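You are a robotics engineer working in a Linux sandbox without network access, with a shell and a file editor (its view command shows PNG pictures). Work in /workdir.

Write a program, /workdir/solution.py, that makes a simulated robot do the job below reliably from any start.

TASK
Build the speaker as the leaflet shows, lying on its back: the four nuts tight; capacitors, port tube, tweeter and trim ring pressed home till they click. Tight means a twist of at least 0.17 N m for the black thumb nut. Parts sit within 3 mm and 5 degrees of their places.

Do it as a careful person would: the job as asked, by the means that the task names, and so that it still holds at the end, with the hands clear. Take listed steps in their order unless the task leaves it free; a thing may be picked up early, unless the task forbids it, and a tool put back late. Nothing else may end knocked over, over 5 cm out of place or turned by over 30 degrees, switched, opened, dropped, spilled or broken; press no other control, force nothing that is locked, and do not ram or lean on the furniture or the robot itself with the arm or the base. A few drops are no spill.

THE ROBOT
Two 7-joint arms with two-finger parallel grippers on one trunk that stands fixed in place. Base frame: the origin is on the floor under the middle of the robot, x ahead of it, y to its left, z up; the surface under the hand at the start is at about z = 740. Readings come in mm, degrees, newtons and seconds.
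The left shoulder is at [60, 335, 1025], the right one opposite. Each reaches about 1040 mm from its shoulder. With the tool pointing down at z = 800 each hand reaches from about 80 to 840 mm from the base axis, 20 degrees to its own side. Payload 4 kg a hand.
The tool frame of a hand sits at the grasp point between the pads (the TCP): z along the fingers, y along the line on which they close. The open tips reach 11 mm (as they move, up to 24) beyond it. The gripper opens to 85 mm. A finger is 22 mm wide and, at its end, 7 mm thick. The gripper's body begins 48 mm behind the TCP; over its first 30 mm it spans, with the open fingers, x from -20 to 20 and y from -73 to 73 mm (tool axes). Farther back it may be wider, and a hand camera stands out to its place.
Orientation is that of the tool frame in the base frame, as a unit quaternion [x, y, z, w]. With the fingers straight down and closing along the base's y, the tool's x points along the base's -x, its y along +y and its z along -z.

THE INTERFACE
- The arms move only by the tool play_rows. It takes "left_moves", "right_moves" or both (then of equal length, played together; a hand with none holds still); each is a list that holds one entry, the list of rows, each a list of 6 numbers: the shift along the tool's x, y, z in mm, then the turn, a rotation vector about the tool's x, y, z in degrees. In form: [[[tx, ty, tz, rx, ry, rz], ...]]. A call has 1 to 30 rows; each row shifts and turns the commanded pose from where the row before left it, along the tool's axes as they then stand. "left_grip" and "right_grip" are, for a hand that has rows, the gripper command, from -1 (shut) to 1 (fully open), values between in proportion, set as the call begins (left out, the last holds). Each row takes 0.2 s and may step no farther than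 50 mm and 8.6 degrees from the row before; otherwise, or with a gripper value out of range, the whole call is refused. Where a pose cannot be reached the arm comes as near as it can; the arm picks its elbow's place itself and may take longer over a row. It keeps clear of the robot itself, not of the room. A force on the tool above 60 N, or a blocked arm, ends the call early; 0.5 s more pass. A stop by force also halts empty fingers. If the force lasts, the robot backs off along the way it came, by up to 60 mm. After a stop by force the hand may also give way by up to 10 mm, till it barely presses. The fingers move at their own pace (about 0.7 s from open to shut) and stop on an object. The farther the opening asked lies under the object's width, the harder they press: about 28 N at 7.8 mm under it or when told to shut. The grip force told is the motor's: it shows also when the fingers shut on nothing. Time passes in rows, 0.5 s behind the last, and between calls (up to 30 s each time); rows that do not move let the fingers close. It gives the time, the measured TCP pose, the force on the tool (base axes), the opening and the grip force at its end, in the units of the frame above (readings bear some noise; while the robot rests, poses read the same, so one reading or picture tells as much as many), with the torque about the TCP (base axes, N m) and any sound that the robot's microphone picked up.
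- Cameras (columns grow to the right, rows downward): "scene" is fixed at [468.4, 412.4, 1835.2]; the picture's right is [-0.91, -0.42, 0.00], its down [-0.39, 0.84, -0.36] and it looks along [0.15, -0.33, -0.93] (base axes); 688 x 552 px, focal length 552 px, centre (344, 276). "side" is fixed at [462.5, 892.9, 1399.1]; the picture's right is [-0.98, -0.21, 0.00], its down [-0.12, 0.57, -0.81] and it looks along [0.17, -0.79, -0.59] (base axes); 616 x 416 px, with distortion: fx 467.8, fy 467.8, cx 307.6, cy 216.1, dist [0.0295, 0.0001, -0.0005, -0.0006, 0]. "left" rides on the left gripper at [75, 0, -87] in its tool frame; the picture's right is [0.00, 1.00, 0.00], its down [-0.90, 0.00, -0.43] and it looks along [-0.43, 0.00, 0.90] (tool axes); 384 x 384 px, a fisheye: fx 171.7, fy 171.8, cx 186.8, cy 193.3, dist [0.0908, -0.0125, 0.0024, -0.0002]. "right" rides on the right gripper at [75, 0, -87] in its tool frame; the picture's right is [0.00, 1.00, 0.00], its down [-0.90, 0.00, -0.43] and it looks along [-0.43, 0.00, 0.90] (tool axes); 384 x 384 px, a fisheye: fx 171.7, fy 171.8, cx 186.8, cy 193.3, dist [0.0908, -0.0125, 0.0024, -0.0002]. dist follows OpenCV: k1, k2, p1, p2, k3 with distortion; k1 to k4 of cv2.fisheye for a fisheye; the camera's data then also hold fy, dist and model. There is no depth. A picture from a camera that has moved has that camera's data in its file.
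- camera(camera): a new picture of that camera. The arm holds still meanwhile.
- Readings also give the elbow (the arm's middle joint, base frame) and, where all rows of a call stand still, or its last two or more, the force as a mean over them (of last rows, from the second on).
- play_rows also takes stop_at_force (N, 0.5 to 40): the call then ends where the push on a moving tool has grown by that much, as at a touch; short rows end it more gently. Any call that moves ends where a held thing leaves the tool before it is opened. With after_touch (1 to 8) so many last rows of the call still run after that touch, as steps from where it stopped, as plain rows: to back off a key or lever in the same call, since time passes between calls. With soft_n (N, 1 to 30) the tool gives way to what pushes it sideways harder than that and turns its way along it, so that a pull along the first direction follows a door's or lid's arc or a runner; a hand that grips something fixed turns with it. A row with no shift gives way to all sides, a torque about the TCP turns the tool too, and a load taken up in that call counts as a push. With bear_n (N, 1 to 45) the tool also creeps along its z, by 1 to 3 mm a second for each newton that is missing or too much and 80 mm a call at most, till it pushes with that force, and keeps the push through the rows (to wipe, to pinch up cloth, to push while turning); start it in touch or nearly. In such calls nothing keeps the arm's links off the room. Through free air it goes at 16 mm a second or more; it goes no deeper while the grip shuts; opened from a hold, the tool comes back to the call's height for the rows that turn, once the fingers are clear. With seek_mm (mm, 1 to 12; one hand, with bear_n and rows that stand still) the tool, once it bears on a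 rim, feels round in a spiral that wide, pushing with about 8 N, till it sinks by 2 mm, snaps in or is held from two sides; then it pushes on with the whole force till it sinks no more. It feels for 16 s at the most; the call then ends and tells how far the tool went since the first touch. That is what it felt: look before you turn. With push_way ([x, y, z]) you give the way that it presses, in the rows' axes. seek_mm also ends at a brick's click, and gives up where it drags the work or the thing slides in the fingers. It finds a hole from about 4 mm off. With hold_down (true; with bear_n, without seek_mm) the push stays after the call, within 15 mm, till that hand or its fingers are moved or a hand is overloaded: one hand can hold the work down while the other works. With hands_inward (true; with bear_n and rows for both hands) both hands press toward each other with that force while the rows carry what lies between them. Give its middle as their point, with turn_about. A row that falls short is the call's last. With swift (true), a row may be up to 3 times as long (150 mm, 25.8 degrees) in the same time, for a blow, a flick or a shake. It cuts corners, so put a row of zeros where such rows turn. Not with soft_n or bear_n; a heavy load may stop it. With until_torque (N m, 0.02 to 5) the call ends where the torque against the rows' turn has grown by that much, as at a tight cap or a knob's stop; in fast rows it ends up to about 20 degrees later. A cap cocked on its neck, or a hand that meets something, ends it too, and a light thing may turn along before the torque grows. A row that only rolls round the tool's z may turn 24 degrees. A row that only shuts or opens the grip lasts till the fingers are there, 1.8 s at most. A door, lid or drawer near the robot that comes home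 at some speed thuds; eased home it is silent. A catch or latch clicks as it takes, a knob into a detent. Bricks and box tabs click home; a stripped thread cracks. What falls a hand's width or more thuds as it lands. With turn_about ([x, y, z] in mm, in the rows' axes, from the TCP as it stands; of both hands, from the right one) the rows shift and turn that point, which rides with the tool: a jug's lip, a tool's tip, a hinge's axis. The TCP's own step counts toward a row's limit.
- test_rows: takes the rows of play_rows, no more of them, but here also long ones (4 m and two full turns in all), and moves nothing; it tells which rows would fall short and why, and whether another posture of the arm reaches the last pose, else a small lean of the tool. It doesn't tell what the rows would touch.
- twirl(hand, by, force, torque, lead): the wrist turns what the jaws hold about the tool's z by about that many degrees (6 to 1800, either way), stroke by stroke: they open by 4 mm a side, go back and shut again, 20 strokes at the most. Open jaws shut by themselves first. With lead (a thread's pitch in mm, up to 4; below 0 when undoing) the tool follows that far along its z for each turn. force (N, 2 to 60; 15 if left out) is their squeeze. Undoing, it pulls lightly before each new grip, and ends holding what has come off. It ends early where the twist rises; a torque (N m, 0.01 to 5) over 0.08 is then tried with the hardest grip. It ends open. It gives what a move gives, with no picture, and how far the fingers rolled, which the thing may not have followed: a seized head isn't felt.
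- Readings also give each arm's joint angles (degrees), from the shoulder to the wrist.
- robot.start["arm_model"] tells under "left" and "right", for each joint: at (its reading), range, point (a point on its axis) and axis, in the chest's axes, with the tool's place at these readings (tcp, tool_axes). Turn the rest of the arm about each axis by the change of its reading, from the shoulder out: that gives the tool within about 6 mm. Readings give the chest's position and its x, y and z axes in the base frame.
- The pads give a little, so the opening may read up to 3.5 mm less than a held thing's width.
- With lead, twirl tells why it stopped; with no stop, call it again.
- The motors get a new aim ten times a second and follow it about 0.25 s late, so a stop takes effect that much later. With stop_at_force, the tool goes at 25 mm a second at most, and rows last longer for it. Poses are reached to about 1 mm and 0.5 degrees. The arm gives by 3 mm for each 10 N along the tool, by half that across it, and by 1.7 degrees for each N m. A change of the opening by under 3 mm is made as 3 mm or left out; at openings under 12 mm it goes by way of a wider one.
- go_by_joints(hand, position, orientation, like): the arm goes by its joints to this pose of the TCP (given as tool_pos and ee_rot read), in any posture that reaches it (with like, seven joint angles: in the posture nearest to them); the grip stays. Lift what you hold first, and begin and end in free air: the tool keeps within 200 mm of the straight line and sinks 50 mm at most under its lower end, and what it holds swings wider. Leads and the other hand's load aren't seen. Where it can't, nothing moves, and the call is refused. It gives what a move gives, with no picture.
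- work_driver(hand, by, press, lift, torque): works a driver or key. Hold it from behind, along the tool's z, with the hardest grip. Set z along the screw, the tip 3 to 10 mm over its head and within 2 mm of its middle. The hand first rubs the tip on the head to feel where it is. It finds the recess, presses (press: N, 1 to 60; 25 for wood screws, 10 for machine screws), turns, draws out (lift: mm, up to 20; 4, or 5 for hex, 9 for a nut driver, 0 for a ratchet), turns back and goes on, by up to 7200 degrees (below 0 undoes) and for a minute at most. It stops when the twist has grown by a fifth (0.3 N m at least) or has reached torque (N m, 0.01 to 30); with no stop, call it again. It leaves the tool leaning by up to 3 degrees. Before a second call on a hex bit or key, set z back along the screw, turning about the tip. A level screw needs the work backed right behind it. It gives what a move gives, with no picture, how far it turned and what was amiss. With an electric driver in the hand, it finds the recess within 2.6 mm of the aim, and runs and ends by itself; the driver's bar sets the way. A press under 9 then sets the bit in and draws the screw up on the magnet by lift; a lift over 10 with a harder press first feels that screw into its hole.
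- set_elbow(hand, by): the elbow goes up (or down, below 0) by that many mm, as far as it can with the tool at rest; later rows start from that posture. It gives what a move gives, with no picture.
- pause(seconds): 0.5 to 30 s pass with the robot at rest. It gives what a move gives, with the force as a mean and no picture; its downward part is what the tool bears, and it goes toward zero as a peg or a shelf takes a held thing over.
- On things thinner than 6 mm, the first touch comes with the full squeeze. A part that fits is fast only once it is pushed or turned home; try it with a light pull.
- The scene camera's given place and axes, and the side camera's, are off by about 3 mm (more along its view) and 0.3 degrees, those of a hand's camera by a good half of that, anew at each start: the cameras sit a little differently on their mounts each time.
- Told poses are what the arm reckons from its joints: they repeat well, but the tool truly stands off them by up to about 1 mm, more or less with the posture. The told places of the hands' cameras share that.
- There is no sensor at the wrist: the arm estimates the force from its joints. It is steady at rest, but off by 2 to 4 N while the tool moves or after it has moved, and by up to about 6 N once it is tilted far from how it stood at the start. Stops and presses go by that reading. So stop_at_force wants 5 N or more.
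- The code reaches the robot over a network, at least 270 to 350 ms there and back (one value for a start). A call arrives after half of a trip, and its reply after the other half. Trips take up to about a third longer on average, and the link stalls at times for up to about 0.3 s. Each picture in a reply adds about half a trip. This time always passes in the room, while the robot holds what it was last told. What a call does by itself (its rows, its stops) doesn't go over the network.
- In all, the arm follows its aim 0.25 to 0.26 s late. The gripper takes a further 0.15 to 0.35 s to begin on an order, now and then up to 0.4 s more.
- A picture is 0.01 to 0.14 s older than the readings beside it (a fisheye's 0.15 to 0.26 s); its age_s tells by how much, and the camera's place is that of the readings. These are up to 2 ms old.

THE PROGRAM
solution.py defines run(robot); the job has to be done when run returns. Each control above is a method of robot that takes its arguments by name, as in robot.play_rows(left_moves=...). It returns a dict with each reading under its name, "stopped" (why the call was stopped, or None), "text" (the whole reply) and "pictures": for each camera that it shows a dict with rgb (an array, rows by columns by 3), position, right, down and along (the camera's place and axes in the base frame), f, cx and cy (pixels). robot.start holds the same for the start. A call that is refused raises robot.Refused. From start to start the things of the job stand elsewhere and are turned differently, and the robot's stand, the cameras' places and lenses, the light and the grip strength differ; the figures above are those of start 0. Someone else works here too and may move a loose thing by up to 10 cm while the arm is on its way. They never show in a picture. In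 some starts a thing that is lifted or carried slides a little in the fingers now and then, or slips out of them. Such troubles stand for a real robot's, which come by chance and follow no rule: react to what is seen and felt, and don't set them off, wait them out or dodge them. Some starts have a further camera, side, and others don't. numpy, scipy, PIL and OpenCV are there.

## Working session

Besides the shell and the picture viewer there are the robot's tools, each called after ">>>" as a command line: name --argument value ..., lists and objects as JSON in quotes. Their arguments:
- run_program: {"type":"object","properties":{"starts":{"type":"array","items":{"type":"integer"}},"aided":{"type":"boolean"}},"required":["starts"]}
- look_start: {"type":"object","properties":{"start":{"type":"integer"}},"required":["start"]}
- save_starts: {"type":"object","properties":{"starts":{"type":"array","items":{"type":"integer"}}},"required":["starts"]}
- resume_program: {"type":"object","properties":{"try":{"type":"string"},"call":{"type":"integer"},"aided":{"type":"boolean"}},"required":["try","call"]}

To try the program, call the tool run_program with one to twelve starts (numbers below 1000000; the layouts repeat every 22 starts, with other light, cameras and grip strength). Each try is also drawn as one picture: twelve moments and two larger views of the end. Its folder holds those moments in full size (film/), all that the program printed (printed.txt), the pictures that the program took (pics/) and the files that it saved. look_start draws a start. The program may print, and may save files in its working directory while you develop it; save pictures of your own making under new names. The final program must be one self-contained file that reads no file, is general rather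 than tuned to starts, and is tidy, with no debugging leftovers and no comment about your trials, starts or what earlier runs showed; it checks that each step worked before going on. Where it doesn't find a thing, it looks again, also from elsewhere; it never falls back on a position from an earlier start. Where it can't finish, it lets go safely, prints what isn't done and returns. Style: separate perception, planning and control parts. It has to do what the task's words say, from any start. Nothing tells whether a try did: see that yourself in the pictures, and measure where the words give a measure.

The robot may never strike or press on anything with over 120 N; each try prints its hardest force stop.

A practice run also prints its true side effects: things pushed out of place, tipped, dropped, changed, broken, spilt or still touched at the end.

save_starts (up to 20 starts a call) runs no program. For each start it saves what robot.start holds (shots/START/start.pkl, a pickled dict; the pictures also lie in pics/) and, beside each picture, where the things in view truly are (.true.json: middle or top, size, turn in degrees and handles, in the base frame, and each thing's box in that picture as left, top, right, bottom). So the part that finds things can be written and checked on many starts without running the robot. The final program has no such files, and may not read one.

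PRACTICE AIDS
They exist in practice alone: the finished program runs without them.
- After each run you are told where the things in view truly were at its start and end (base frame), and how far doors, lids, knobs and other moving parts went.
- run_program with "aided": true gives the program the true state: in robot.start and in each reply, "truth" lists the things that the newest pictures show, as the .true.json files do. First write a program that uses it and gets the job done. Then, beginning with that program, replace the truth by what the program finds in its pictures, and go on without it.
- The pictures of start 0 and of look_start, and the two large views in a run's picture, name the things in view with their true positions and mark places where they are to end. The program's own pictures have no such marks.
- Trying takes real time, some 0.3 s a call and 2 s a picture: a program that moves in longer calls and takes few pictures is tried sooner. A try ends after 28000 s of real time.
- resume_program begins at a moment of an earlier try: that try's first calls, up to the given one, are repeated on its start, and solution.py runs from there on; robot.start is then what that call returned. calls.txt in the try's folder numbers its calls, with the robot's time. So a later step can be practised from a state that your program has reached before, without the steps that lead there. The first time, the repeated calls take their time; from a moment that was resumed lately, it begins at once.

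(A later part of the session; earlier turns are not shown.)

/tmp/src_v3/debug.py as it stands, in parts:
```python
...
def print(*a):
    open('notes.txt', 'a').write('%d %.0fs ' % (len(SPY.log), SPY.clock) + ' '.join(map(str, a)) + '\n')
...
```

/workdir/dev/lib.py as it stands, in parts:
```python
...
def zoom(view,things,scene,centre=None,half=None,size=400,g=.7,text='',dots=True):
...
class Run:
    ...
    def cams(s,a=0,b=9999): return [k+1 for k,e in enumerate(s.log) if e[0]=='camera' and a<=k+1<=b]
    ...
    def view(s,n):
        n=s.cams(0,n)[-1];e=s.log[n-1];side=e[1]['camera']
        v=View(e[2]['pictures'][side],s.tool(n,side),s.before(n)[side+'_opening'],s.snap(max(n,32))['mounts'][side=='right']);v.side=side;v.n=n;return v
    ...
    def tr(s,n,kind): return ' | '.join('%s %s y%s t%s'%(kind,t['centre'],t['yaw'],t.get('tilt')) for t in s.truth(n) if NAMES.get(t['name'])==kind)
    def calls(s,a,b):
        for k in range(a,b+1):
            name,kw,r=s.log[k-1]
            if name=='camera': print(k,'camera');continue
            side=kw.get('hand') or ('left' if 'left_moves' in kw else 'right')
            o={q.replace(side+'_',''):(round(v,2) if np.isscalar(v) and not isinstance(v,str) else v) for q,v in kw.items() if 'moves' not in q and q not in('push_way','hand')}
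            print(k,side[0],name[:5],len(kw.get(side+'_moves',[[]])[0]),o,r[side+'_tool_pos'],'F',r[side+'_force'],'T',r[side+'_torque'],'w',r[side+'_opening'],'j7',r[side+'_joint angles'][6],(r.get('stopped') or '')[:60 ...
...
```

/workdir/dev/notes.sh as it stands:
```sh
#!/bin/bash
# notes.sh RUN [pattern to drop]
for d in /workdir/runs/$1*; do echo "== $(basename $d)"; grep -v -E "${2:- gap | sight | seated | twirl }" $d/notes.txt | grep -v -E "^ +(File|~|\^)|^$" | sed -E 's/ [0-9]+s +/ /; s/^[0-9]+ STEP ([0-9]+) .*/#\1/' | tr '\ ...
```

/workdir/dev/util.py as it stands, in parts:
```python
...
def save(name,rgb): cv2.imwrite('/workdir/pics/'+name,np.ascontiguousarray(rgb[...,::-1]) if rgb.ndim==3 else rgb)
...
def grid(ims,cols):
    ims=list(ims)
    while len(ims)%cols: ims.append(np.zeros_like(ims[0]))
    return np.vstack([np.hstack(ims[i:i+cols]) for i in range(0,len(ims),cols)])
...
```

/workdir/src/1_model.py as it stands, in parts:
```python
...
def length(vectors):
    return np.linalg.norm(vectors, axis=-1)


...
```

>>> run_program --starts '[44,45,46,47,48,49,50,51,52,53,54,55]' --aided true

```text
start 44: the program ran to its end; ended at 1642 s after 386 calls; force stops 0; side effects: none; picture: runs/019_start44/film.png
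truly, at the start (base frame, mm): speaker cabinet middle [640.0, 45.0, 787.0], turned -90.0 degrees; crossover board middle [686.0, -167.0, 750.0], turned -79.0 degrees; copper coil middle [649.0, -308.0, 748.0], turned -68.0 degrees; damping pad middle [576.0, -145.0, 752.0], turned -83.0 degrees; damping pad middle [589.0, -258.0, 752.0], turned -98.0 degrees; cross brace middle [626.0, -387.0, 755.0], turned -89.0 degrees; dowel middle [523.0, -185.0, 759.0], turned -91.0 degrees; dowel middle [522.0, -225.0, 759.0], turned -91.0 degrees; dowel middle [521.0, -265.0, 759.0], turned -91.0 degrees; dowel middle [521.0, -305.0, 759.0], turned -91.0 degrees; speaker baffle middle [645.0, 336.0, 760.0], turned -90.0 degrees; woofer middle [830.0, 198.0, 773.0], turned -85.0 degrees; yellow capacitor middle [709.0, -298.0, 752.0], turned -87.0 degrees; yellow capacitor middle [726.0, -391.0, 752.0], turned -84.0 degrees; black thumb nut middle [535.0, 442.0, 747.0], turned -78.0 degrees; black thumb nut middle [519.0, 369.0, 747.0], turned -93.0 degrees
truly, at the end (base frame, mm): speaker cabinet middle [642.0, 44.0, 787.0], turned -90.0 degrees; crossover board middle [643.0, -15.0, 763.0], turned -90.0 degrees; copper coil middle [643.0, 6.0, 764.0], turned -22.0 degrees; damping pad middle [615.0, 98.0, 761.0], turned -90.0 degrees; damping pad middle [668.0, 98.0, 761.0], turned -90.0 degrees; cross brace middle [641.0, 41.0, 795.0], turned -90.0 degrees; dowel middle [714.0, 119.0, 810.0], turned -45.0 degrees; dowel middle [570.0, 119.0, 810.0], turned -45.0 degrees; dowel middle [715.0, -6.0, 810.0], turned -62.0 degrees; dowel middle [570.0, -6.0, 810.0], turned -45.0 degrees; speaker baffle middle [642.0, 44.0, 821.0], turned -90.0 degrees; woofer middle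 [641.0, 99.0, 815.0], turned -85.0 degrees; yellow capacitor middle [665.0, -23.0, 768.0], turned -87.0 degrees; yellow capacitor middle [621.0, -24.0, 768.0], turned -53.0 degrees; black thumb nut middle [705.0, 157.0, 834.0], turned -72.0 degrees; black thumb nut middle [579.0, 157.0, 834.0], turned -75.0 degrees

start 45: the program ran to its end; ended at 1482 s after 330 calls; force stops 0; side effects: none; picture: runs/019_start45/film.png
truly, at the start (base frame, mm): speaker cabinet middle [655.0, 33.0, 787.0], turned -97.0 degrees; crossover board middle [672.0, -181.0, 750.0], turned -80.0 degrees; copper coil middle [664.0, -307.0, 748.0], turned -65.0 degrees; damping pad middle [595.0, -160.0, 752.0], turned -87.0 degrees; damping pad middle [595.0, -270.0, 752.0], turned -95.0 degrees; cross brace middle [610.0, -410.0, 755.0], turned -98.0 degrees; dowel middle [539.0, -148.0, 759.0], turned -92.0 degrees; dowel middle [537.0, -188.0, 759.0], turned -92.0 degrees; dowel middle [536.0, -228.0, 759.0], turned -92.0 degrees; dowel middle [534.0, -268.0, 759.0], turned -92.0 degrees; speaker baffle middle [653.0, 382.0, 760.0], turned -89.0 degrees; woofer middle [861.0, 261.0, 773.0], turned -61.0 degrees; yellow capacitor middle [595.0, -337.0, 752.0], turned -68.0 degrees; yellow capacitor middle [718.0, -297.0, 752.0], turned -71.0 degrees; black thumb nut middle [541.0, 494.0, 747.0], turned -67.0 degrees; black thumb nut middle [539.0, 378.0, 747.0], turned -103.0 degrees
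truly, at the end (base frame, mm): speaker cabinet middle [658.0, 33.0, 787.0], turned -98.0 degrees; crossover board middle [650.0, -26.0, 763.0], turned -97.0 degrees; copper coil middle [653.0, -5.0, 764.0], turned 4.0 degrees; damping pad middle [639.0, 91.0, 761.0], turned -98.0 degrees; damping pad middle [692.0, 83.0, 761.0], turned -98.0 degrees; cross brace middle [657.0, 31.0, 795.0], turned -98.0 degrees; dowel middle [740.0, 97.0, 810.0], turned -53.0 degrees; dowel middle [723.0, -26.0, 810.0], turned -53.0 degrees; speaker baffle middle [659.0, 34.0, 821.0], turned -98.0 degrees; woofer middle [667.0, 88.0, 815.0], turned -84.0 degrees; yellow capacitor middle [627.0, -32.0, 768.0], turned -120.0 degrees; yellow capacitor middle [671.0, -37.0, 768.0], turned -33.0 degrees; black thumb nut middle [736.0, 136.0, 834.0], turned -83.0 degrees; black thumb nut middle [611.0, 154.0, 834.0], turned -85.0 degrees; black thumb nut middle [580.0, -70.0, 834.0], turned -93.0 degrees; black thumb nut middle [704.0, -87.0, 834.0], turned 129.0 degrees

start 46: the program ran to its end; ended at 1471 s after 342 calls; force stops 0; side effects: none; picture: runs/019_start46/film.png
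truly, at the start (base frame, mm): speaker cabinet middle [596.0, 74.0, 787.0], turned -86.0 degrees; crossover board middle [685.0, -168.0, 750.0], turned -87.0 degrees; copper coil middle [691.0, -260.0, 748.0], turned -65.0 degrees; damping pad middle [604.0, -127.0, 752.0], turned -87.0 degrees; damping pad middle [596.0, -293.0, 752.0], turned -87.0 degrees; cross brace middle [604.0, -380.0, 755.0], turned -102.0 degrees; dowel middle [543.0, -181.0, 759.0], turned -89.0 degrees; dowel middle [543.0, -221.0, 759.0], turned -89.0 degrees; dowel middle [544.0, -261.0, 759.0], turned -89.0 degrees; dowel middle [544.0, -301.0, 759.0], turned -89.0 degrees; speaker baffle middle [646.0, 391.0, 760.0], turned -87.0 degrees; woofer middle [778.0, 141.0, 773.0], turned -109.0 degrees; yellow capacitor middle [666.0, -308.0, 752.0], turned -72.0 degrees; yellow capacitor middle [756.0, -288.0, 752.0], turned -60.0 degrees; black thumb nut middle [526.0, 437.0, 747.0], turned -79.0 degrees; black thumb nut middle [531.0, 366.0, 747.0], turned -86.0 degrees
truly, at the end (base frame, mm): speaker cabinet middle [599.0, 76.0, 787.0], turned -86.0 degrees; crossover board middle [603.0, 16.0, 763.0], turned -86.0 degrees; copper coil middle [601.0, 38.0, 764.0], turned 14.0 degrees; damping pad middle [569.0, 129.0, 761.0], turned -86.0 degrees; damping pad middle [623.0, 133.0, 761.0], turned -87.0 degrees; cross brace middle [599.0, 73.0, 795.0], turned -86.0 degrees; dowel middle [667.0, 156.0, 810.0], turned -41.0 degrees; dowel middle [523.0, 147.0, 810.0], turned -42.0 degrees; dowel middle [675.0, 31.0, 810.0], turned -131.0 degrees; dowel middle [530.0, 22.0, 810.0], turned -54.0 degrees; speaker baffle middle [600.0, 77.0, 821.0], turned -86.0 degrees; woofer middle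 [598.0, 132.0, 815.0], turned -121.0 degrees; yellow capacitor middle [626.0, 10.0, 768.0], turned -68.0 degrees; yellow capacitor middle [582.0, 7.0, 768.0], turned -26.0 degrees; black thumb nut middle [655.0, 193.0, 834.0], turned -74.0 degrees; black thumb nut middle [529.0, 185.0, 834.0], turned -117.0 degrees

start 47: the program ran to its end; ended at 1133 s after 379 calls; force stops 0; side effects: none; picture: runs/019_start47/film.png
truly, at the start (base frame, mm): speaker cabinet middle [638.0, 67.0, 787.0], turned -91.0 degrees; crossover board middle [673.0, -153.0, 750.0], turned -85.0 degrees; copper coil middle [647.0, -281.0, 748.0], turned -93.0 degrees; damping pad middle [587.0, -138.0, 752.0], turned -80.0 degrees; damping pad middle [585.0, -265.0, 752.0], turned -83.0 degrees; cross brace middle [615.0, -375.0, 755.0], turned -121.0 degrees; dowel middle [523.0, -136.0, 759.0], turned -89.0 degrees; dowel middle [524.0, -176.0, 759.0], turned -89.0 degrees; dowel middle [524.0, -216.0, 759.0], turned -89.0 degrees; dowel middle [525.0, -256.0, 759.0], turned -89.0 degrees; speaker baffle middle [639.0, 353.0, 760.0], turned -91.0 degrees; woofer middle [860.0, 271.0, 773.0], turned -123.0 degrees; yellow capacitor middle [695.0, -250.0, 752.0], turned -123.0 degrees; yellow capacitor middle [770.0, -303.0, 752.0], turned -71.0 degrees; black thumb nut middle [526.0, 440.0, 747.0], turned -90.0 degrees; black thumb nut middle [522.0, 399.0, 747.0], turned -85.0 degrees
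truly, at the end (base frame, mm): speaker cabinet middle [638.0, 67.0, 787.0], turned -91.0 degrees; crossover board middle [690.0, -135.0, 750.0], turned 74.0 degrees; copper coil middle [647.0, -281.0, 748.0], turned -93.0 degrees; damping pad middle [587.0, -138.0, 752.0], turned -80.0 degrees; damping pad middle [585.0, -265.0, 752.0], turned -83.0 degrees; cross brace middle [615.0, -375.0, 755.0], turned -121.0 degrees; dowel middle [523.0, -136.0, 759.0], turned -89.0 degrees; dowel middle [524.0, -176.0, 759.0], turned -89.0 degrees; dowel middle [524.0, -216.0, 759.0], turned -89.0 degrees; dowel middle [525.0, -256.0, 759.0], turned -89.0 degrees; speaker baffle middle [639.0, 353.0, 760.0], turned -91.0 degrees; woofer middle [860.0, 271.0, 773.0], turned -123.0 degrees; yellow capacitor middle [695.0, -250.0, 752.0], turned -123.0 degrees; yellow capacitor middle [770.0, -303.0, 752.0], turned -71.0 degrees; black thumb nut middle [526.0, 440.0, 747.0], turned -90.0 degrees; black thumb nut middle [522.0, 399.0, 747.0], turned -85.0 degrees

start 48: the program ran to its end; ended at 1498 s after 342 calls; force stops 0; side effects: none; picture: runs/019_start48/film.png
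truly, at the start (base frame, mm): speaker cabinet middle [656.0, 52.0, 787.0], turned -96.0 degrees; crossover board middle [702.0, -160.0, 750.0], turned -99.0 degrees; copper coil middle [654.0, -288.0, 748.0], turned -113.0 degrees; damping pad middle [611.0, -146.0, 752.0], turned -72.0 degrees; damping pad middle [595.0, -270.0, 752.0], turned -92.0 degrees; cross brace middle [575.0, -358.0, 755.0], turned -84.0 degrees; dowel middle [543.0, -144.0, 759.0], turned -92.0 degrees; dowel middle [541.0, -184.0, 759.0], turned -92.0 degrees; dowel middle [540.0, -224.0, 759.0], turned -92.0 degrees; dowel middle [539.0, -264.0, 759.0], turned -92.0 degrees; speaker baffle middle [646.0, 338.0, 760.0], turned -91.0 degrees; woofer middle [843.0, 270.0, 773.0], turned -96.0 degrees; yellow capacitor middle [782.0, -225.0, 752.0], turned -66.0 degrees; yellow capacitor middle [782.0, -307.0, 752.0], turned -75.0 degrees; black thumb nut middle [531.0, 451.0, 747.0], turned -106.0 degrees; black thumb nut middle [521.0, 383.0, 747.0], turned -86.0 degrees
truly, at the end (base frame, mm): speaker cabinet middle [655.0, 55.0, 787.0], turned -97.0 degrees; crossover board middle [649.0, -5.0, 763.0], turned -96.0 degrees; copper coil middle [651.0, 16.0, 764.0], turned -45.0 degrees; damping pad middle [636.0, 113.0, 761.0], turned -97.0 degrees; damping pad middle [689.0, 106.0, 761.0], turned -97.0 degrees; cross brace middle [655.0, 51.0, 795.0], turned -97.0 degrees; dowel middle [736.0, 120.0, 810.0], turned -50.0 degrees; dowel middle [592.0, 138.0, 810.0], turned -51.0 degrees; dowel middle [720.0, -4.0, 810.0], turned -52.0 degrees; dowel middle [577.0, 14.0, 810.0], turned -142.0 degrees; speaker baffle middle [654.0, 55.0, 821.0], turned -97.0 degrees; woofer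 middle [660.0, 110.0, 815.0], turned -119.0 degrees; yellow capacitor middle [670.0, -16.0, 768.0], turned -104.0 degrees; yellow capacitor middle [626.0, -11.0, 768.0], turned -83.0 degrees; black thumb nut middle [732.0, 159.0, 834.0], turned -118.0 degrees; black thumb nut middle [607.0, 175.0, 834.0], turned -82.0 degrees

start 49: the program ran to its end; ended at 1465 s after 344 calls; force stops 0; side effects: none; picture: runs/019_start49/film.png
truly, at the start (base frame, mm): speaker cabinet middle [652.0, 69.0, 787.0], turned -93.0 degrees; crossover board middle [691.0, -167.0, 750.0], turned -86.0 degrees; copper coil middle [660.0, -271.0, 748.0], turned -79.0 degrees; damping pad middle [600.0, -147.0, 752.0], turned -85.0 degrees; damping pad middle [597.0, -275.0, 752.0], turned -89.0 degrees; cross brace middle [570.0, -391.0, 755.0], turned -86.0 degrees; dowel middle [527.0, -147.0, 759.0], turned -85.0 degrees; dowel middle [530.0, -187.0, 759.0], turned -85.0 degrees; dowel middle [534.0, -227.0, 759.0], turned -85.0 degrees; dowel middle [537.0, -267.0, 759.0], turned -85.0 degrees; speaker baffle middle [651.0, 368.0, 760.0], turned -92.0 degrees; woofer middle [818.0, 208.0, 773.0], turned -104.0 degrees; yellow capacitor middle [621.0, -351.0, 752.0], turned -123.0 degrees; yellow capacitor middle [810.0, -288.0, 752.0], turned -64.0 degrees; black thumb nut middle [527.0, 446.0, 747.0], turned -83.0 degrees; black thumb nut middle [523.0, 395.0, 747.0], turned -91.0 degrees
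truly, at the end (base frame, mm): speaker cabinet middle [646.0, 64.0, 787.0], turned -94.0 degrees; crossover board middle [643.0, 4.0, 763.0], turned -94.0 degrees; copper coil middle [645.0, 26.0, 764.0], turned -9.0 degrees; damping pad middle [623.0, 121.0, 761.0], turned -94.0 degrees; damping pad middle [677.0, 117.0, 761.0], turned -94.0 degrees; cross brace middle [646.0, 61.0, 795.0], turned -94.0 degrees; dowel middle [723.0, 133.0, 810.0], turned -49.0 degrees; dowel middle [715.0, 9.0, 810.0], turned -25.0 degrees; speaker baffle middle [645.0, 63.0, 821.0], turned -94.0 degrees; woofer middle [649.0, 118.0, 815.0], turned -108.0 degrees; yellow capacitor middle [620.0, -2.0, 768.0], turned -22.0 degrees; yellow capacitor middle [664.0, -5.0, 768.0], turned -84.0 degrees; black thumb nut middle [717.0, 172.0, 834.0], turned -81.0 degrees; black thumb nut middle [591.0, 181.0, 834.0], turned -50.0 degrees; black thumb nut middle [576.0, -45.0, 834.0], turned -89.0 degrees; black thumb nut middle [702.0, -53.0, 834.0], turned 12.0 degrees

start 50: the program ran to its end; ended at 1451 s after 324 calls; force stops 0; side effects: none; picture: runs/019_start50/film.png
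truly, at the start (base frame, mm): speaker cabinet middle [645.0, 45.0, 787.0], turned -103.0 degrees; crossover board middle [667.0, -169.0, 750.0], turned -94.0 degrees; copper coil middle [648.0, -288.0, 748.0], turned -103.0 degrees; damping pad middle [595.0, -160.0, 752.0], turned -87.0 degrees; damping pad middle [595.0, -270.0, 752.0], turned -92.0 degrees; cross brace middle [649.0, -412.0, 755.0], turned -106.0 degrees; speaker baffle middle [641.0, 346.0, 760.0], turned -91.0 degrees; woofer middle [821.0, 184.0, 773.0], turned -88.0 degrees; yellow capacitor middle [769.0, -335.0, 752.0], turned -98.0 degrees; yellow capacitor middle [667.0, -334.0, 752.0], turned -82.0 degrees; black thumb nut middle [523.0, 470.0, 747.0], turned -91.0 degrees; black thumb nut middle [525.0, 377.0, 747.0], turned -88.0 degrees; black thumb nut middle [523.0, 309.0, 747.0], turned -88.0 degrees; black thumb nut middle [526.0, 269.0, 747.0], turned -90.0 degrees; trim ring middle [816.0, -216.0, 746.0], turned -115.0 degrees; tweeter middle [792.0, 371.0, 759.0], turned -90.0 degrees
truly, at the end (base frame, mm): speaker cabinet middle [644.0, 48.0, 787.0], turned -102.0 degrees; crossover board middle [632.0, -11.0, 763.0], turned -101.0 degrees; copper coil middle [637.0, 10.0, 764.0], turned -38.0 degrees; damping pad middle [629.0, 108.0, 761.0], turned -102.0 degrees; damping pad middle [682.0, 96.0, 761.0], turned -102.0 degrees; cross brace middle [644.0, 45.0, 795.0], turned -102.0 degrees; dowel middle [730.0, 106.0, 810.0], turned -52.0 degrees; dowel middle [704.0, -16.0, 810.0], turned -70.0 degrees; speaker baffle middle [643.0, 48.0, 821.0], turned -102.0 degrees; woofer middle [656.0, 103.0, 815.0], turned -101.0 degrees; yellow capacitor middle [609.0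, -15.0, 768.0], turned -64.0 degrees; yellow capacitor middle [652.0, -23.0, 768.0], turned -3.0 degrees; black thumb nut middle [729.0, 145.0, 834.0], turned -86.0 degrees; black thumb nut middle [606.0, 171.0, 834.0], turned -74.0 degrees; black thumb nut middle [558.0, -49.0, 834.0], turned -33.0 degrees; black thumb nut middle [681.0, -76.0, 834.0], turned 176.0 degrees

start 51: the program ran to its end; ended at 457 s after 148 calls; force stops 0; side effects: none; picture: runs/019_start51/film.png
truly, at the start (base frame, mm): speaker cabinet middle [636.0, 54.0, 787.0], turned -97.0 degrees; crossover board middle [697.0, -155.0, 750.0], turned -83.0 degrees; copper coil middle [685.0, -263.0, 748.0], turned -105.0 degrees; damping pad middle [610.0, -161.0, 752.0], turned -65.0 degrees; damping pad middle [610.0, -280.0, 752.0], turned -84.0 degrees; cross brace middle [588.0, -399.0, 755.0], turned -117.0 degrees; dowel middle [542.0, -185.0, 759.0], turned -93.0 degrees; dowel middle [539.0, -225.0, 759.0], turned -93.0 degrees; dowel middle [537.0, -265.0, 759.0], turned -93.0 degrees; dowel middle [535.0, -305.0, 759.0], turned -93.0 degrees; speaker baffle middle [649.0, 380.0, 760.0], turned -89.0 degrees; woofer middle [864.0, 215.0, 773.0], turned -92.0 degrees; yellow capacitor middle [738.0, -261.0, 752.0], turned -104.0 degrees; yellow capacitor middle [742.0, -366.0, 752.0], turned -63.0 degrees; black thumb nut middle [539.0, 462.0, 747.0], turned -88.0 degrees; black thumb nut middle [530.0, 396.0, 747.0], turned -90.0 degrees
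truly, at the end (base frame, mm): speaker cabinet middle [638.0, 53.0, 787.0], turned -97.0 degrees; crossover board middle [629.0, -7.0, 763.0], turned -98.0 degrees; copper coil middle [633.0, 15.0, 764.0], turned -37.0 degrees; damping pad middle [618.0, 111.0, 761.0], turned -97.0 degrees; damping pad middle [671.0, 93.0, 766.0], turned 85.0 degrees; cross brace middle [588.0, -399.0, 755.0], turned -117.0 degrees; dowel middle [542.0, -185.0, 759.0], turned -93.0 degrees; dowel middle [539.0, -225.0, 759.0], turned -93.0 degrees; dowel middle [537.0, -265.0, 759.0], turned -93.0 degrees; dowel middle [535.0, -305.0, 759.0], turned -93.0 degrees; speaker baffle middle [649.0, 380.0, 760.0], turned -89.0 degrees; woofer middle [864.0, 215.0, 773.0], turned -92.0 degrees; yellow capacitor middle [650.0, -18.0, 768.0], turned -111.0 degrees; yellow capacitor middle [607.0, -11.0, 768.0], turned -37.0 degrees; black thumb nut middle [539.0, 462.0, 747.0], turned -88.0 degrees; black thumb nut middle [530.0, 396.0, 747.0], turned -90.0 degrees

start 52: the program ran to its end; ended at 1582 s after 361 calls; force stops 0; side effects: none; picture: runs/019_start52/film.png
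truly, at the start (base frame, mm): speaker cabinet middle [622.0, 26.0, 787.0], turned -90.0 degrees; crossover board middle [671.0, -178.0, 750.0], turned -90.0 degrees; copper coil middle [675.0, -257.0, 748.0], turned -104.0 degrees; damping pad middle [595.0, -160.0, 752.0], turned -87.0 degrees; damping pad middle [608.0, -309.0, 752.0], turned -79.0 degrees; cross brace middle [586.0, -388.0, 755.0], turned -79.0 degrees; dowel middle [542.0, -144.0, 759.0], turned -94.0 degrees; dowel middle [539.0, -184.0, 759.0], turned -94.0 degrees; dowel middle [536.0, -224.0, 759.0], turned -94.0 degrees; dowel middle [533.0, -264.0, 759.0], turned -94.0 degrees; speaker baffle middle [646.0, 344.0, 760.0], turned -88.0 degrees; woofer middle [844.0, 206.0, 773.0], turned -76.0 degrees; yellow capacitor middle [655.0, -299.0, 752.0], turned -86.0 degrees; yellow capacitor middle [724.0, -269.0, 752.0], turned -102.0 degrees; black thumb nut middle [529.0, 447.0, 747.0], turned -102.0 degrees; black thumb nut middle [530.0, 386.0, 747.0], turned -98.0 degrees
truly, at the end (base frame, mm): speaker cabinet middle [625.0, 32.0, 787.0], turned -90.0 degrees; crossover board middle [626.0, -28.0, 763.0], turned -89.0 degrees; copper coil middle [626.0, -7.0, 764.0], turned -27.0 degrees; damping pad middle [597.0, 86.0, 761.0], turned -89.0 degrees; damping pad middle [651.0, 86.0, 761.0], turned 90.0 degrees; cross brace middle [625.0, 29.0, 795.0], turned -90.0 degrees; dowel middle [696.0, 108.0, 810.0], turned -14.0 degrees; dowel middle [552.0, 106.0, 810.0], turned -45.0 degrees; dowel middle [697.0, -17.0, 810.0], turned -45.0 degrees; dowel middle [553.0, -18.0, 810.0], turned -59.0 degrees; speaker baffle middle [625.0, 32.0, 821.0], turned -89.0 degrees; woofer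 middle [623.0, 88.0, 815.0], turned -91.0 degrees; yellow capacitor middle [605.0, -37.0, 768.0], turned -85.0 degrees; yellow capacitor middle [649.0, -36.0, 768.0], turned -86.0 degrees; black thumb nut middle [687.0, 145.0, 834.0], turned -108.0 degrees; black thumb nut middle [561.0, 145.0, 834.0], turned -82.0 degrees

start 53: the program ran to its end; ended at 1791 s after 420 calls; force stops 0; side effects: none; picture: runs/019_start53/film.png
truly, at the start (base frame, mm): speaker cabinet middle [658.0, 47.0, 787.0], turned -84.0 degrees; crossover board middle [667.0, -157.0, 750.0], turned -92.0 degrees; copper coil middle [678.0, -269.0, 748.0], turned -104.0 degrees; damping pad middle [593.0, -144.0, 752.0], turned -85.0 degrees; damping pad middle [612.0, -289.0, 752.0], turned -87.0 degrees; cross brace middle [582.0, -409.0, 755.0], turned -71.0 degrees; dowel middle [538.0, -155.0, 759.0], turned -92.0 degrees; speaker baffle middle [660.0, 349.0, 760.0], turned -86.0 degrees; woofer middle [841.0, 237.0, 773.0], turned -99.0 degrees; yellow capacitor middle [767.0, -253.0, 752.0], turned -114.0 degrees; yellow capacitor middle [703.0, -333.0, 752.0], turned -117.0 degrees; black thumb nut middle [542.0, 432.0, 747.0], turned -90.0 degrees; black thumb nut middle [536.0, 380.0, 747.0], turned -86.0 degrees; black thumb nut middle [531.0, 327.0, 747.0], turned -91.0 degrees; black thumb nut middle [523.0, 193.0, 747.0], turned -83.0 degrees; trim ring middle [865.0, -93.0, 746.0], turned -55.0 degrees
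truly, at the end (base frame, mm): speaker cabinet middle [635.0, 35.0, 787.0], turned -84.0 degrees; crossover board middle [643.0, -24.0, 763.0], turned -82.0 degrees; copper coil middle [640.0, -3.0, 764.0], turned -21.0 degrees; damping pad middle [602.0, 87.0, 761.0], turned -84.0 degrees; damping pad middle [655.0, 93.0, 761.0], turned -84.0 degrees; cross brace middle [635.0, 32.0, 795.0], turned -84.0 degrees; dowel middle [699.0, 118.0, 810.0], turned -39.0 degrees; dowel middle [712.0, -6.0, 810.0], turned -39.0 degrees; speaker baffle middle [634.0, 34.0, 821.0], turned -84.0 degrees; woofer middle [628.0, 90.0, 815.0], turned -123.0 degrees; yellow capacitor middle [666.0, -29.0, 768.0], turned -108.0 degrees; yellow capacitor middle [622.0, -35.0, 768.0], turned -81.0 degrees; black thumb nut middle [685.0, 155.0, 834.0], turned -72.0 degrees; black thumb nut middle [560.0, 141.0, 834.0], turned -83.0 degrees; black thumb nut middle [585.0, -84.0, 834.0], turned -97.0 degrees; black thumb nut middle [710.0, -70.0, 834.0], turned -155.0 degrees

start 54: the program ran to its end; ended at 1830 s after 445 calls; force stops 0; side effects: none; picture: runs/019_start54/film.png
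truly, at the start (base frame, mm): speaker cabinet middle [659.0, 39.0, 787.0], turned -96.0 degrees; crossover board middle [718.0, -167.0, 750.0], turned -100.0 degrees; copper coil middle [663.0, -314.0, 748.0], turned -105.0 degrees; damping pad middle [611.0, -163.0, 752.0], turned -85.0 degrees; damping pad middle [589.0, -297.0, 752.0], turned -95.0 degrees; cross brace middle [676.0, -407.0, 755.0], turned -80.0 degrees; dowel middle [536.0, -148.0, 759.0], turned -94.0 degrees; dowel middle [533.0, -188.0, 759.0], turned -94.0 degrees; dowel middle [531.0, -228.0, 759.0], turned -94.0 degrees; dowel middle [529.0, -268.0, 759.0], turned -94.0 degrees; speaker baffle middle [653.0, 362.0, 760.0], turned -87.0 degrees; woofer middle [859.0, 212.0, 773.0], turned -72.0 degrees; yellow capacitor middle [720.0, -281.0, 752.0], turned -116.0 degrees; yellow capacitor middle [683.0, -359.0, 752.0], turned -72.0 degrees; black thumb nut middle [529.0, 464.0, 747.0], turned -72.0 degrees; black thumb nut middle [522.0, 380.0, 747.0], turned -94.0 degrees
truly, at the end (base frame, mm): speaker cabinet middle [663.0, 42.0, 787.0], turned -96.0 degrees; crossover board middle [657.0, -17.0, 763.0], turned -96.0 degrees; copper coil middle [660.0, 5.0, 764.0], turned -32.0 degrees; damping pad middle [643.0, 100.0, 761.0], turned -96.0 degrees; damping pad middle [696.0, 93.0, 761.0], turned -96.0 degrees; cross brace middle [663.0, 40.0, 795.0], turned -96.0 degrees; dowel middle [743.0, 109.0, 810.0], turned -50.0 degrees; speaker baffle middle [664.0, 43.0, 821.0], turned -96.0 degrees; woofer middle [670.0, 99.0, 815.0], turned -76.0 degrees; yellow capacitor middle [678.0, -27.0, 768.0], turned -95.0 degrees; yellow capacitor middle [635.0, -23.0, 768.0], turned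 12.0 degrees; black thumb nut middle [739.0, 148.0, 834.0], turned -79.0 degrees; black thumb nut middle [613.0, 162.0, 834.0], turned -53.0 degrees; black thumb nut middle [588.0, -63.0, 834.0], turned -173.0 degrees; black thumb nut middle [713.0, -77.0, 834.0], turned 159.0 degrees; trim ring middle [670.0, 98.0, 833.0], turned -59.0 degrees

start 55: the program ran to its end; ended at 1422 s after 320 calls; force stops 0; side effects: none; picture: runs/019_start55/film.png
truly, at the start (base frame, mm): speaker cabinet middle [606.0, 53.0, 787.0], turned -93.0 degrees; crossover board middle [687.0, -149.0, 750.0], turned -95.0 degrees; copper coil middle [664.0, -289.0, 748.0], turned -64.0 degrees; damping pad middle [592.0, -172.0, 752.0], turned -88.0 degrees; damping pad middle [595.0, -270.0, 752.0], turned -92.0 degrees; cross brace middle [596.0, -407.0, 755.0], turned -104.0 degrees; dowel middle [536.0, -176.0, 759.0], turned -94.0 degrees; dowel middle [533.0, -216.0, 759.0], turned -94.0 degrees; dowel middle [531.0, -256.0, 759.0], turned -94.0 degrees; dowel middle [528.0, -296.0, 759.0], turned -94.0 degrees; speaker baffle middle [656.0, 346.0, 760.0], turned -90.0 degrees; woofer middle [868.0, 207.0, 773.0], turned -69.0 degrees; yellow capacitor middle [709.0, -311.0, 752.0], turned -86.0 degrees; yellow capacitor middle [757.0, -254.0, 752.0], turned -92.0 degrees; black thumb nut middle [527.0, 486.0, 747.0], turned -110.0 degrees; black thumb nut middle [527.0, 377.0, 747.0], turned -104.0 degrees
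truly, at the end (base frame, mm): speaker cabinet middle [608.0, 52.0, 787.0], turned -93.0 degrees; crossover board middle [606.0, -7.0, 763.0], turned -93.0 degrees; copper coil middle [607.0, 14.0, 764.0], turned 8.0 degrees; damping pad middle [585.0, 108.0, 761.0], turned -93.0 degrees; damping pad middle [639.0, 106.0, 761.0], turned -94.0 degrees; cross brace middle [609.0, 49.0, 795.0], turned -93.0 degrees; dowel middle [685.0, 123.0, 810.0], turned -48.0 degrees; dowel middle [540.0, 131.0, 810.0], turned -50.0 degrees; dowel middle [678.0, -2.0, 810.0], turned -62.0 degrees; dowel middle [533.0, 6.0, 810.0], turned -63.0 degrees; speaker baffle middle [609.0, 52.0, 821.0], turned -93.0 degrees; woofer middle [613.0, 108.0, 815.0], turned -103.0 degrees; yellow capacitor middle [583.0, -14.0, 768.0], turned -59.0 degrees; yellow capacitor middle [627.0, -16.0, 768.0], turned -65.0 degrees; black thumb nut middle [678.0, 162.0, 834.0], turned -124.0 degrees; black thumb nut middle [552.0, 169.0, 834.0], turned -90.0 degrees
```

```bash
cd /workdir; dev/notes.sh 019 " gap | sight | seated | twirl | load | guess | examine | touch | pressed |calibrated" 800
```

```text
== 019_start44
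#0;#1;#2;#3;77 SLIPPED OUT;77 SETBACK the coil is not where it should be;92 found coil [ 647. -220.  748.] 0 was [ 645. -162.  806.];#4;#5;#6;149 SLIPPED OUT;149 SETBACK the brace is not where it should be;182 found brace [ 634. -174.  755.] 0 was [ 635. -121.  852.];#7;#8;#9;#10;#11;#12;#13;#14;#15;300 relay nut 0 right [ 655. -135.  740.] [10, 10];#16;342 SLIPPED OUT;#17;#18;#19;385 The speaker is built.;386 END real 3273 cpu 98;

== 019_start45
#0;#1;#2;#3;#4;#5;#6;#7;#8;#9;#10;#11;#12;#13;#14;#15;241 relay nut 0 left [555. 165. 740.] [10, 10];#16;284 SLIPPED OUT;#17;#18;#19;329 The speaker is built.;330 END real 3231 cpu 54;

== 019_start46
#0;#1;#2;#3;#4;#5;#6;#7;#8;#9;#10;#11;#12;#13;#14;#15;236 relay nut 0 left [ 630. -110.  740.] [10, 10];#16;268 SETBACK the tweeter is not where it should be;283 found tweeter [856. 343. 760.] 0 was [786. 392. 760.];298 SLIPPED OUT;#17;#18;#19;341 The speaker is built.;342 END real 3154 cpu 66;

== 019_start47
#0;37 SETBACK the board is not where it should be;52 found board [ 701. -181.  750.] 0 was [ 673. -153.  750.];58 SLIPPED OUT;58 SETBACK the board is not where it should be;91 found board [ 691. -135.  769.] 3 was [667. -80. 865.];97 missed 0.0;98 SETBACK the board is not where it should be;131 found board [ 691. -135.  769.] 2 was [ 691. -136.  769.];137 missed 0.0;138 SETBACK the board is not where it should be;171 found board [ 691. -135.  769.] 2 was [ 690. -135.  769.];177 missed 0.0;178 SETBACK the board is not where it should be;211 found board [ 691. -135.  769.] 2 was [ 690. -135.  769.];217 missed 0.0;218 SETBACK the board is not where it should be;251 found board [ 691. -135.  768.] 2 was [ 690. -135.  769.];257 missed 0.0;258 SETBACK the board is not where it should be;291 foun

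== 019_start48
#0;#1;49 SETBACK the capacitor is not where it should be;64 found capacitor [ 793. -146.  752.] 0 was [ 782. -228.  752.];#2;#3;#4;#5;#6;#7;#8;#9;#10;#11;#12;#13;#14;#15;256 relay nut 0 left [555. 165. 740.] [10, 10];#16;298 SLIPPED OUT;#17;313 SLIPPED OUT;#18;#19;341 The speaker is built.;342 END real 3106 cpu 64;

== 019_start49
#0;#1;#2;#3;#4;#5;#6;119 relay brace 0 right [ 655. -235.  740.] [0, 0];#7;#8;#9;#10;#11;#12;204 pull [-8. -8.];#13;#14;#15;258 relay nut 0 right [ 655. -135.  740.] [10, 10];#16;300 SLIPPED OUT;#17;#18;#19;343 The speaker is built.;344 END real 3276 cpu 55;

== 019_start50
#0;#1;#2;#3;#4;#5;#6;#7;#8;#9;#10;#11;#12;#13;#14;#15;238 relay nut 0 left [555. 165. 740.] [10, 10];#16;280 SLIPPED OUT;#17;#18;#19;323 The speaker is built.;324 END real 3124 cpu 54;

== 019_start51
#0;#1;#2;#3;#4;#5;109 slid pad 0.06 0.32 [  2.1   7.  -13.4] [-9.7  1.4 -2. ];119 SETBACK the pad is not where it should be;134 found pad [670.  93. 766.] 6 was [671. 104. 762.];139 SETBACK the fingers met something over the pad;144 SETBACK the fingers met something over the pad;145 SETBACK no hand can take the pad where it lies;146 SETBACK no hand can take the pad where it lies;147 SETBACK no hand can take the pad where it lies;147 SETBACK no hand can take the pad where it lies;147 SETBACK no hand can take the pad where it lies;147 SETBACK no hand can take the pad where it lies;147 SETBACK no hand can take the pad where it lies;147 Stopped: no hand can take the pad where it lies. Not fitted: pad, brace, dowel, dowel, dowel, dowel, baffle, nut, nut, nut, nut, tweeter, port, woofer, ring;14

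== 019_start52
#0;#1;#2;#3;#4;#5;#6;#7;#8;#9;#10;#11;#12;#13;#14;243 SLIPPED OUT;243 SETBACK the nut is not where it should be;258 found nut [520. 326. 747.] 0 was [527. 251. 803.];#15;273 relay nut 0 left [ 655. -160.  740.] [30, 30];#16;317 SLIPPED OUT;#17;#18;#19;360 The speaker is built.;361 END real 3370 cpu 70;

== 019_start53
#0;#1;#2;#3;#4;#5;119 SETBACK the pad is not where it should be;152 found pad [678. 106. 762.] 0 was [679. 105. 762.];156 SETBACK the pad is not where it should be;189 found pad [677. 106. 762.] 0 was [678. 105. 762.];189 SETBACK no hand can take the pad where it lies;#6;#7;#8;#9;#10;#11;#12;269 pull [-24. -16.];#13;#14;#15;#16;355 SLIPPED OUT;#17;#18;#19;388 SETBACK the ring is not where it should be;403 found ring [887. -14. 746.] 0 was [866. -92. 746.];419 The speaker is built.;420 END real 3654 cpu 185;

== 019_start54
#0;#1;49 SETBACK the capacitor is not where it should be;64 found capacitor [ 646. -230.  752.] 0 was [ 721. -280.  752.];#2;#3;#4;#5;#6;#7;#8;#9;#10;#11;#12;#13;#14;246 SLIPPED OUT;246 SETBACK the nut is not where it should be;261 found nut [572. 207. 752.] 90 was [556. 157. 833.];261 relay nut 1 left [786. 286. 752.] [10, 10];271 relay nut 1 left [605. 240. 740.] [50, -40];#15;302 relay nut 0 left [555. 165. 740.] [10, 10];#16;#17;#18;#19;406 SETBACK the ring does not click;427 SETBACK the ring does not click;443 The speaker is built.;445 END real 3894 cpu 146;

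== 019_start55
#0;#1;#2;#3;#4;#5;#6;#7;#8;#9;#10;#11;#12;#13;#14;#15;234 relay nut 0 left [ 630. -135.  740.] [20, 20];#16;276 SLIPPED OUT;#17;#18;#19;319 The speaker is built.;320 END real 2984 cpu 53;
```

```bash
cd /workdir/dev; export OMP_NUM_THREADS=1; sed -n 1,40p ../runs/019_start47/notes.txt | cut -c1-170; python3 - <<'E'
from lib import *
r=Run('019_start47')
print(r.tr(91,'board'))
c=r.cams(58,97);print(c)
ims=[]
for n in c:
    v=r.view(n)
    if length(v.eye[:2]-(690,-135))<130 and v.eye[2]<960: ims.append(zoom(v,[],[],(690,-135,750),90,330,text=str(n)))
save(grid(ims[:6],3),'a.png')
E
```

```text
24 51s   calibrated 0.68
33 73s   calibrated 0.66
33 73s STEP 0 board
35 92s   sight board 0.08 [6.7 2. ]
37 95s   sight board 0.09 [ 3.1 -0.7]
37 95s SETBACK the board is not where it should be
44 104s   guess 2.23 [ 701. -181.  750.] 0
44 104s   guess 0.3 [ 799. -110.  750.] 0
44 104s   guess 0.22 [ 574. -179.  750.] 0
52 127s   examine 1.01 [ 701. -181.  750.] t0 | 1.01 [ 701. -181.  750.] t0 | 1.06 [ 701. -181.  751.] t0 |
52 127s   found board [ 701. -181.  750.] 0 was [ 673. -153.  750.]
54 140s   sight board 0.7 [-0.2 -0.4]
58 148s   SLIPPED OUT
58 148s SETBACK the board is not where it should be
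65 158s   guess 1.53 [ 695. -142.  750.] 0
65 158s   guess 0.33 [ 800. -110.  750.] 0
65 158s   guess 0.27 [940.  51. 750.] 0
73 181s   examine 0.43 [ 693. -138.  750.] t0 | 0.43 [ 693. -138.  750.] t0 | 0.66 [ 691. -135.  769.] t2 |
82 216s   examine 0.22 [ 715. -138.  750.] t0 | 0.22 [ 715. -138.  750.] t0 | 0.43 [ 703. -139.  766.] t24 |
91 249s   examine 0.13 [987.  92. 750.] t0 | 0.13 [987.  92. 750.] t0 | 0.21 [982.  94. 761.] t12 |
91 249s   found board [ 691. -135.  769.] 3 was [667. -80. 865.]
94 265s   sight board 0.28 [-0.5 -0.2]
97 271s   missed 0.0
98 272s SETBACK the board is not where it should be
105 281s   guess 1.52 [ 693. -138.  750.] 0
105 281s   guess 0.33 [ 807. -110.  750.] 0
105 281s   guess 0.25 [939.  54. 750.] 0
113 304s   examine 0.36 [ 695. -132.  750.] t0 | 0.36 [ 695. -132.  750.] t0 | 0.69 [ 691. -135.  769.] t1 |
122 338s   examine 0.20 [ 720. -148.  750.] t0 | 0.20 [ 720. -148.  750.] t0 | 0.34 [ 718. -140.  767.] t28 |
131 370s   examine 0.12 [985.  89. 750.] t0 | 0.12 [985.  89. 750.] t0 | 0.12 [979.  86. 757.] t14 |
131 370s   found board [ 691. -135.  769.] 2 was [ 691. -136.  769.]
134 388s   sight board 0.41 [-0.4  0.2]
137 393s   missed 0.0
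138 394s SETBACK the board is not where it should be
145 406s   guess 1.52 [ 693. -138.  750.] 0
145 406s   guess 0.32 [ 798. -109.  750.] 0
145 406s   guess 0.24 [940.  54. 750.] 0
153 428s   examine 0.35 [ 695. -132.  750.] t0 | 0.35 [ 695. -132.  750.] t0 | 0.68 [ 691. -135.  769.] t1 |
162 460s   examine 0.24 [ 714. -140.  750.] t0 | 0.24 [ 714. -140.  750.] t0 | 0.34 [ 712. -140.  770.] t15 |
171 493s   examine 0.20 [993.  20. 750.] t0 | 0.20 [993.  20. 750.] t0 | 0.19 [993.  20. 752.] t4 |
board [690.0, -135.0, 750.0] y74.0 t178
[61, 63, 65, 67, 69, 71, 73, 76, 78, 80, 82, 85, 87, 89, 91, 94]Traceback (most recent call last):
  File "<stdin>", line 9, in <module>
  File "/workdir/dev/util.py", line 33, in save
    def save(name,rgb): cv2.imwrite('/workdir/pics/'+name,np.ascontiguousarray(rgb[...,::-1]) if rgb.ndim==3 else rgb)
                                    ~~~~~~~~~~~~~~~~^~~~~
numpy._core._exceptions._UFuncNoLoopError: ufunc 'add' did not contain a loop with signature matching types (dtype('<U14'), dtype('uint8')) -> None
```

```bash
cd /workdir/dev; cat util.py | head -30
```

```text
import numpy as np, cv2, pickle, json
def load(n):
    return pickle.load(open('/workdir/shots/%d/start.pkl'%n,'rb'))
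def truth(n):
    out=[]
    import glob
    for f in glob.glob('/workdir/shots/%d/pics/*.true.json'%n):
        for t in json.load(open(f))['things']:
            if not any(o['name']==t['name'] and o.get('centre')==t.get('centre') for o in out): out.append(t)
    return out
def project(pic,P):
    P=np.asarray(P,float)
    d=P-np.asarray(pic['position'])
    x=d@np.asarray(pic['right']);y=d@np.asarray(pic['down']);z=d@np.asarray(pic['along'])
    fx=pic['f'];fy=pic.get('fy',fx)
    m=pic.get('model')
    if m=='fisheye':
        r=np.hypot(x,y)+1e-12;th=np.arctan2(r,z);k=pic['dist'];t2=th*th
        td=th*(1+t2*(k[0]+t2*(k[1]+t2*(k[2]+t2*k[3]))))
        a=x/r*td;b=y/r*td
    else:
        a=x/z;b=y/z
        if m=='radial':
            k1,k2,p1,p2,k3=pic['dist'];r2=a*a+b*b;g=1+r2*(k1+r2*(k2+r2*k3))
            a,b=a*g+2*p1*a*b+p2*(r2+2*a*a),b*g+p1*(r2+2*b*b)+2*p2*a*b
    return np.stack([fx*a+pic['cx'],fy*b+pic['cy']],-1)
def ortho(pic,x0,x1,y0,y1,z,res,interp=cv2.INTER_CUBIC):
    # up = +x, left = +y
    xs=np.arange(x1,x0,-res);ys=np.arange(y1,y0,-res)
    X,Y=np.meshgrid(xs,ys,indexing='ij')
```

```bash
cd /workdir/dev; export OMP_NUM_THREADS=1; sed -n 30,45p util.py; python3 - <<'E'
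from lib import *
r=Run('019_start47')
r.calls(53,60)
ims=[]
for n in (54,67,69,71,73,94):
    v=r.view(n)
    ims.append(zoom(v,[],[],(690,-135,750) if n>60 else (701,-181,750),90,330,text=str(n)))
save('a.png',grid(ims[:6],3))
E
```

```text
    X,Y=np.meshgrid(xs,ys,indexing='ij')
    uv=project(pic,np.stack([X,Y,np.full_like(X,z,dtype=float)],-1)).astype(np.float32)
    return cv2.remap(np.ascontiguousarray(pic['rgb']),uv[...,0],uv[...,1],interp)
def save(name,rgb): cv2.imwrite('/workdir/pics/'+name,np.ascontiguousarray(rgb[...,::-1]) if rgb.ndim==3 else rgb)
def loadpic(path):
    p=json.load(open(path.replace('.png','.json')));p['rgb']=cv2.imread(path)[...,::-1].copy();return p
def grid(ims,cols):
    ims=list(ims)
    while len(ims)%cols: ims.append(np.zeros_like(ims[0]))
    return np.vstack([np.hstack(ims[i:i+cols]) for i in range(0,len(ims),cols)])
def vcam(pic,P,half,size=500,up=(0,0,1)):
    c=np.asarray(pic['position'],float);a=np.asarray(P,float)-c;d=np.linalg.norm(a);a/=d
    r=np.cross(a,up);r/=np.linalg.norm(r);dn=np.cross(a,r)
    f=size/2/half*d
    u,v=np.meshgrid(np.arange(size)-size/2,np.arange(size)-size/2)
    W=c+a*f+u[...,None]*r+v[...,None]*dn
53 r play_ 14 {'grip': -0.39} [690.5, -177.3, 818.5] F [0.9, -0.8, -0.3] T [0.01, 0.08, -0.05] w 26.4 j7 61.0  
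54 camera
55 r play_ 4 {} [698.1, -159.2, 789.9] F [0.0, -1.1, 0.9] T [0.07, 0.03, -0.02] w 26.4 j7 59.2  
56 r play_ 6 {'stop_at_force': 7} [698.1, -159.8, 767.5] F [0.2, -1.3, 0.4] T [0.11, 0.05, 0.06] w 26.4 j7 59.4  
57 r play_ 1 {'grip': -1.0} [698.1, -159.8, 767.9] F [0.3, -1.0, 0.8] T [0.06, 0.07, 0.05] w 8.0 j7 59.4  
58 r play_ 13 {} [665.5, -57.9, 883.0] F [0.1, -1.1, 0.6] T [0.08, 0.15, -0.02] w 0.0 j7 44.7 stopped in row 7 (right hand): the held thing left the tool; 
59 r play_ 3 {} [665.4, -58.0, 928.5] F [0.0, -2.1, 1.1] T [0.24, -0.06, -0.03] w 0.0 j7 43.8  
60 r play_ 7 {'grip': 1.0} [560.8, -100.2, 892.3] F [1.7, -0.9, -0.3] T [0.04, 0.29, 0.03] w 85.2 j7 29.2  
```

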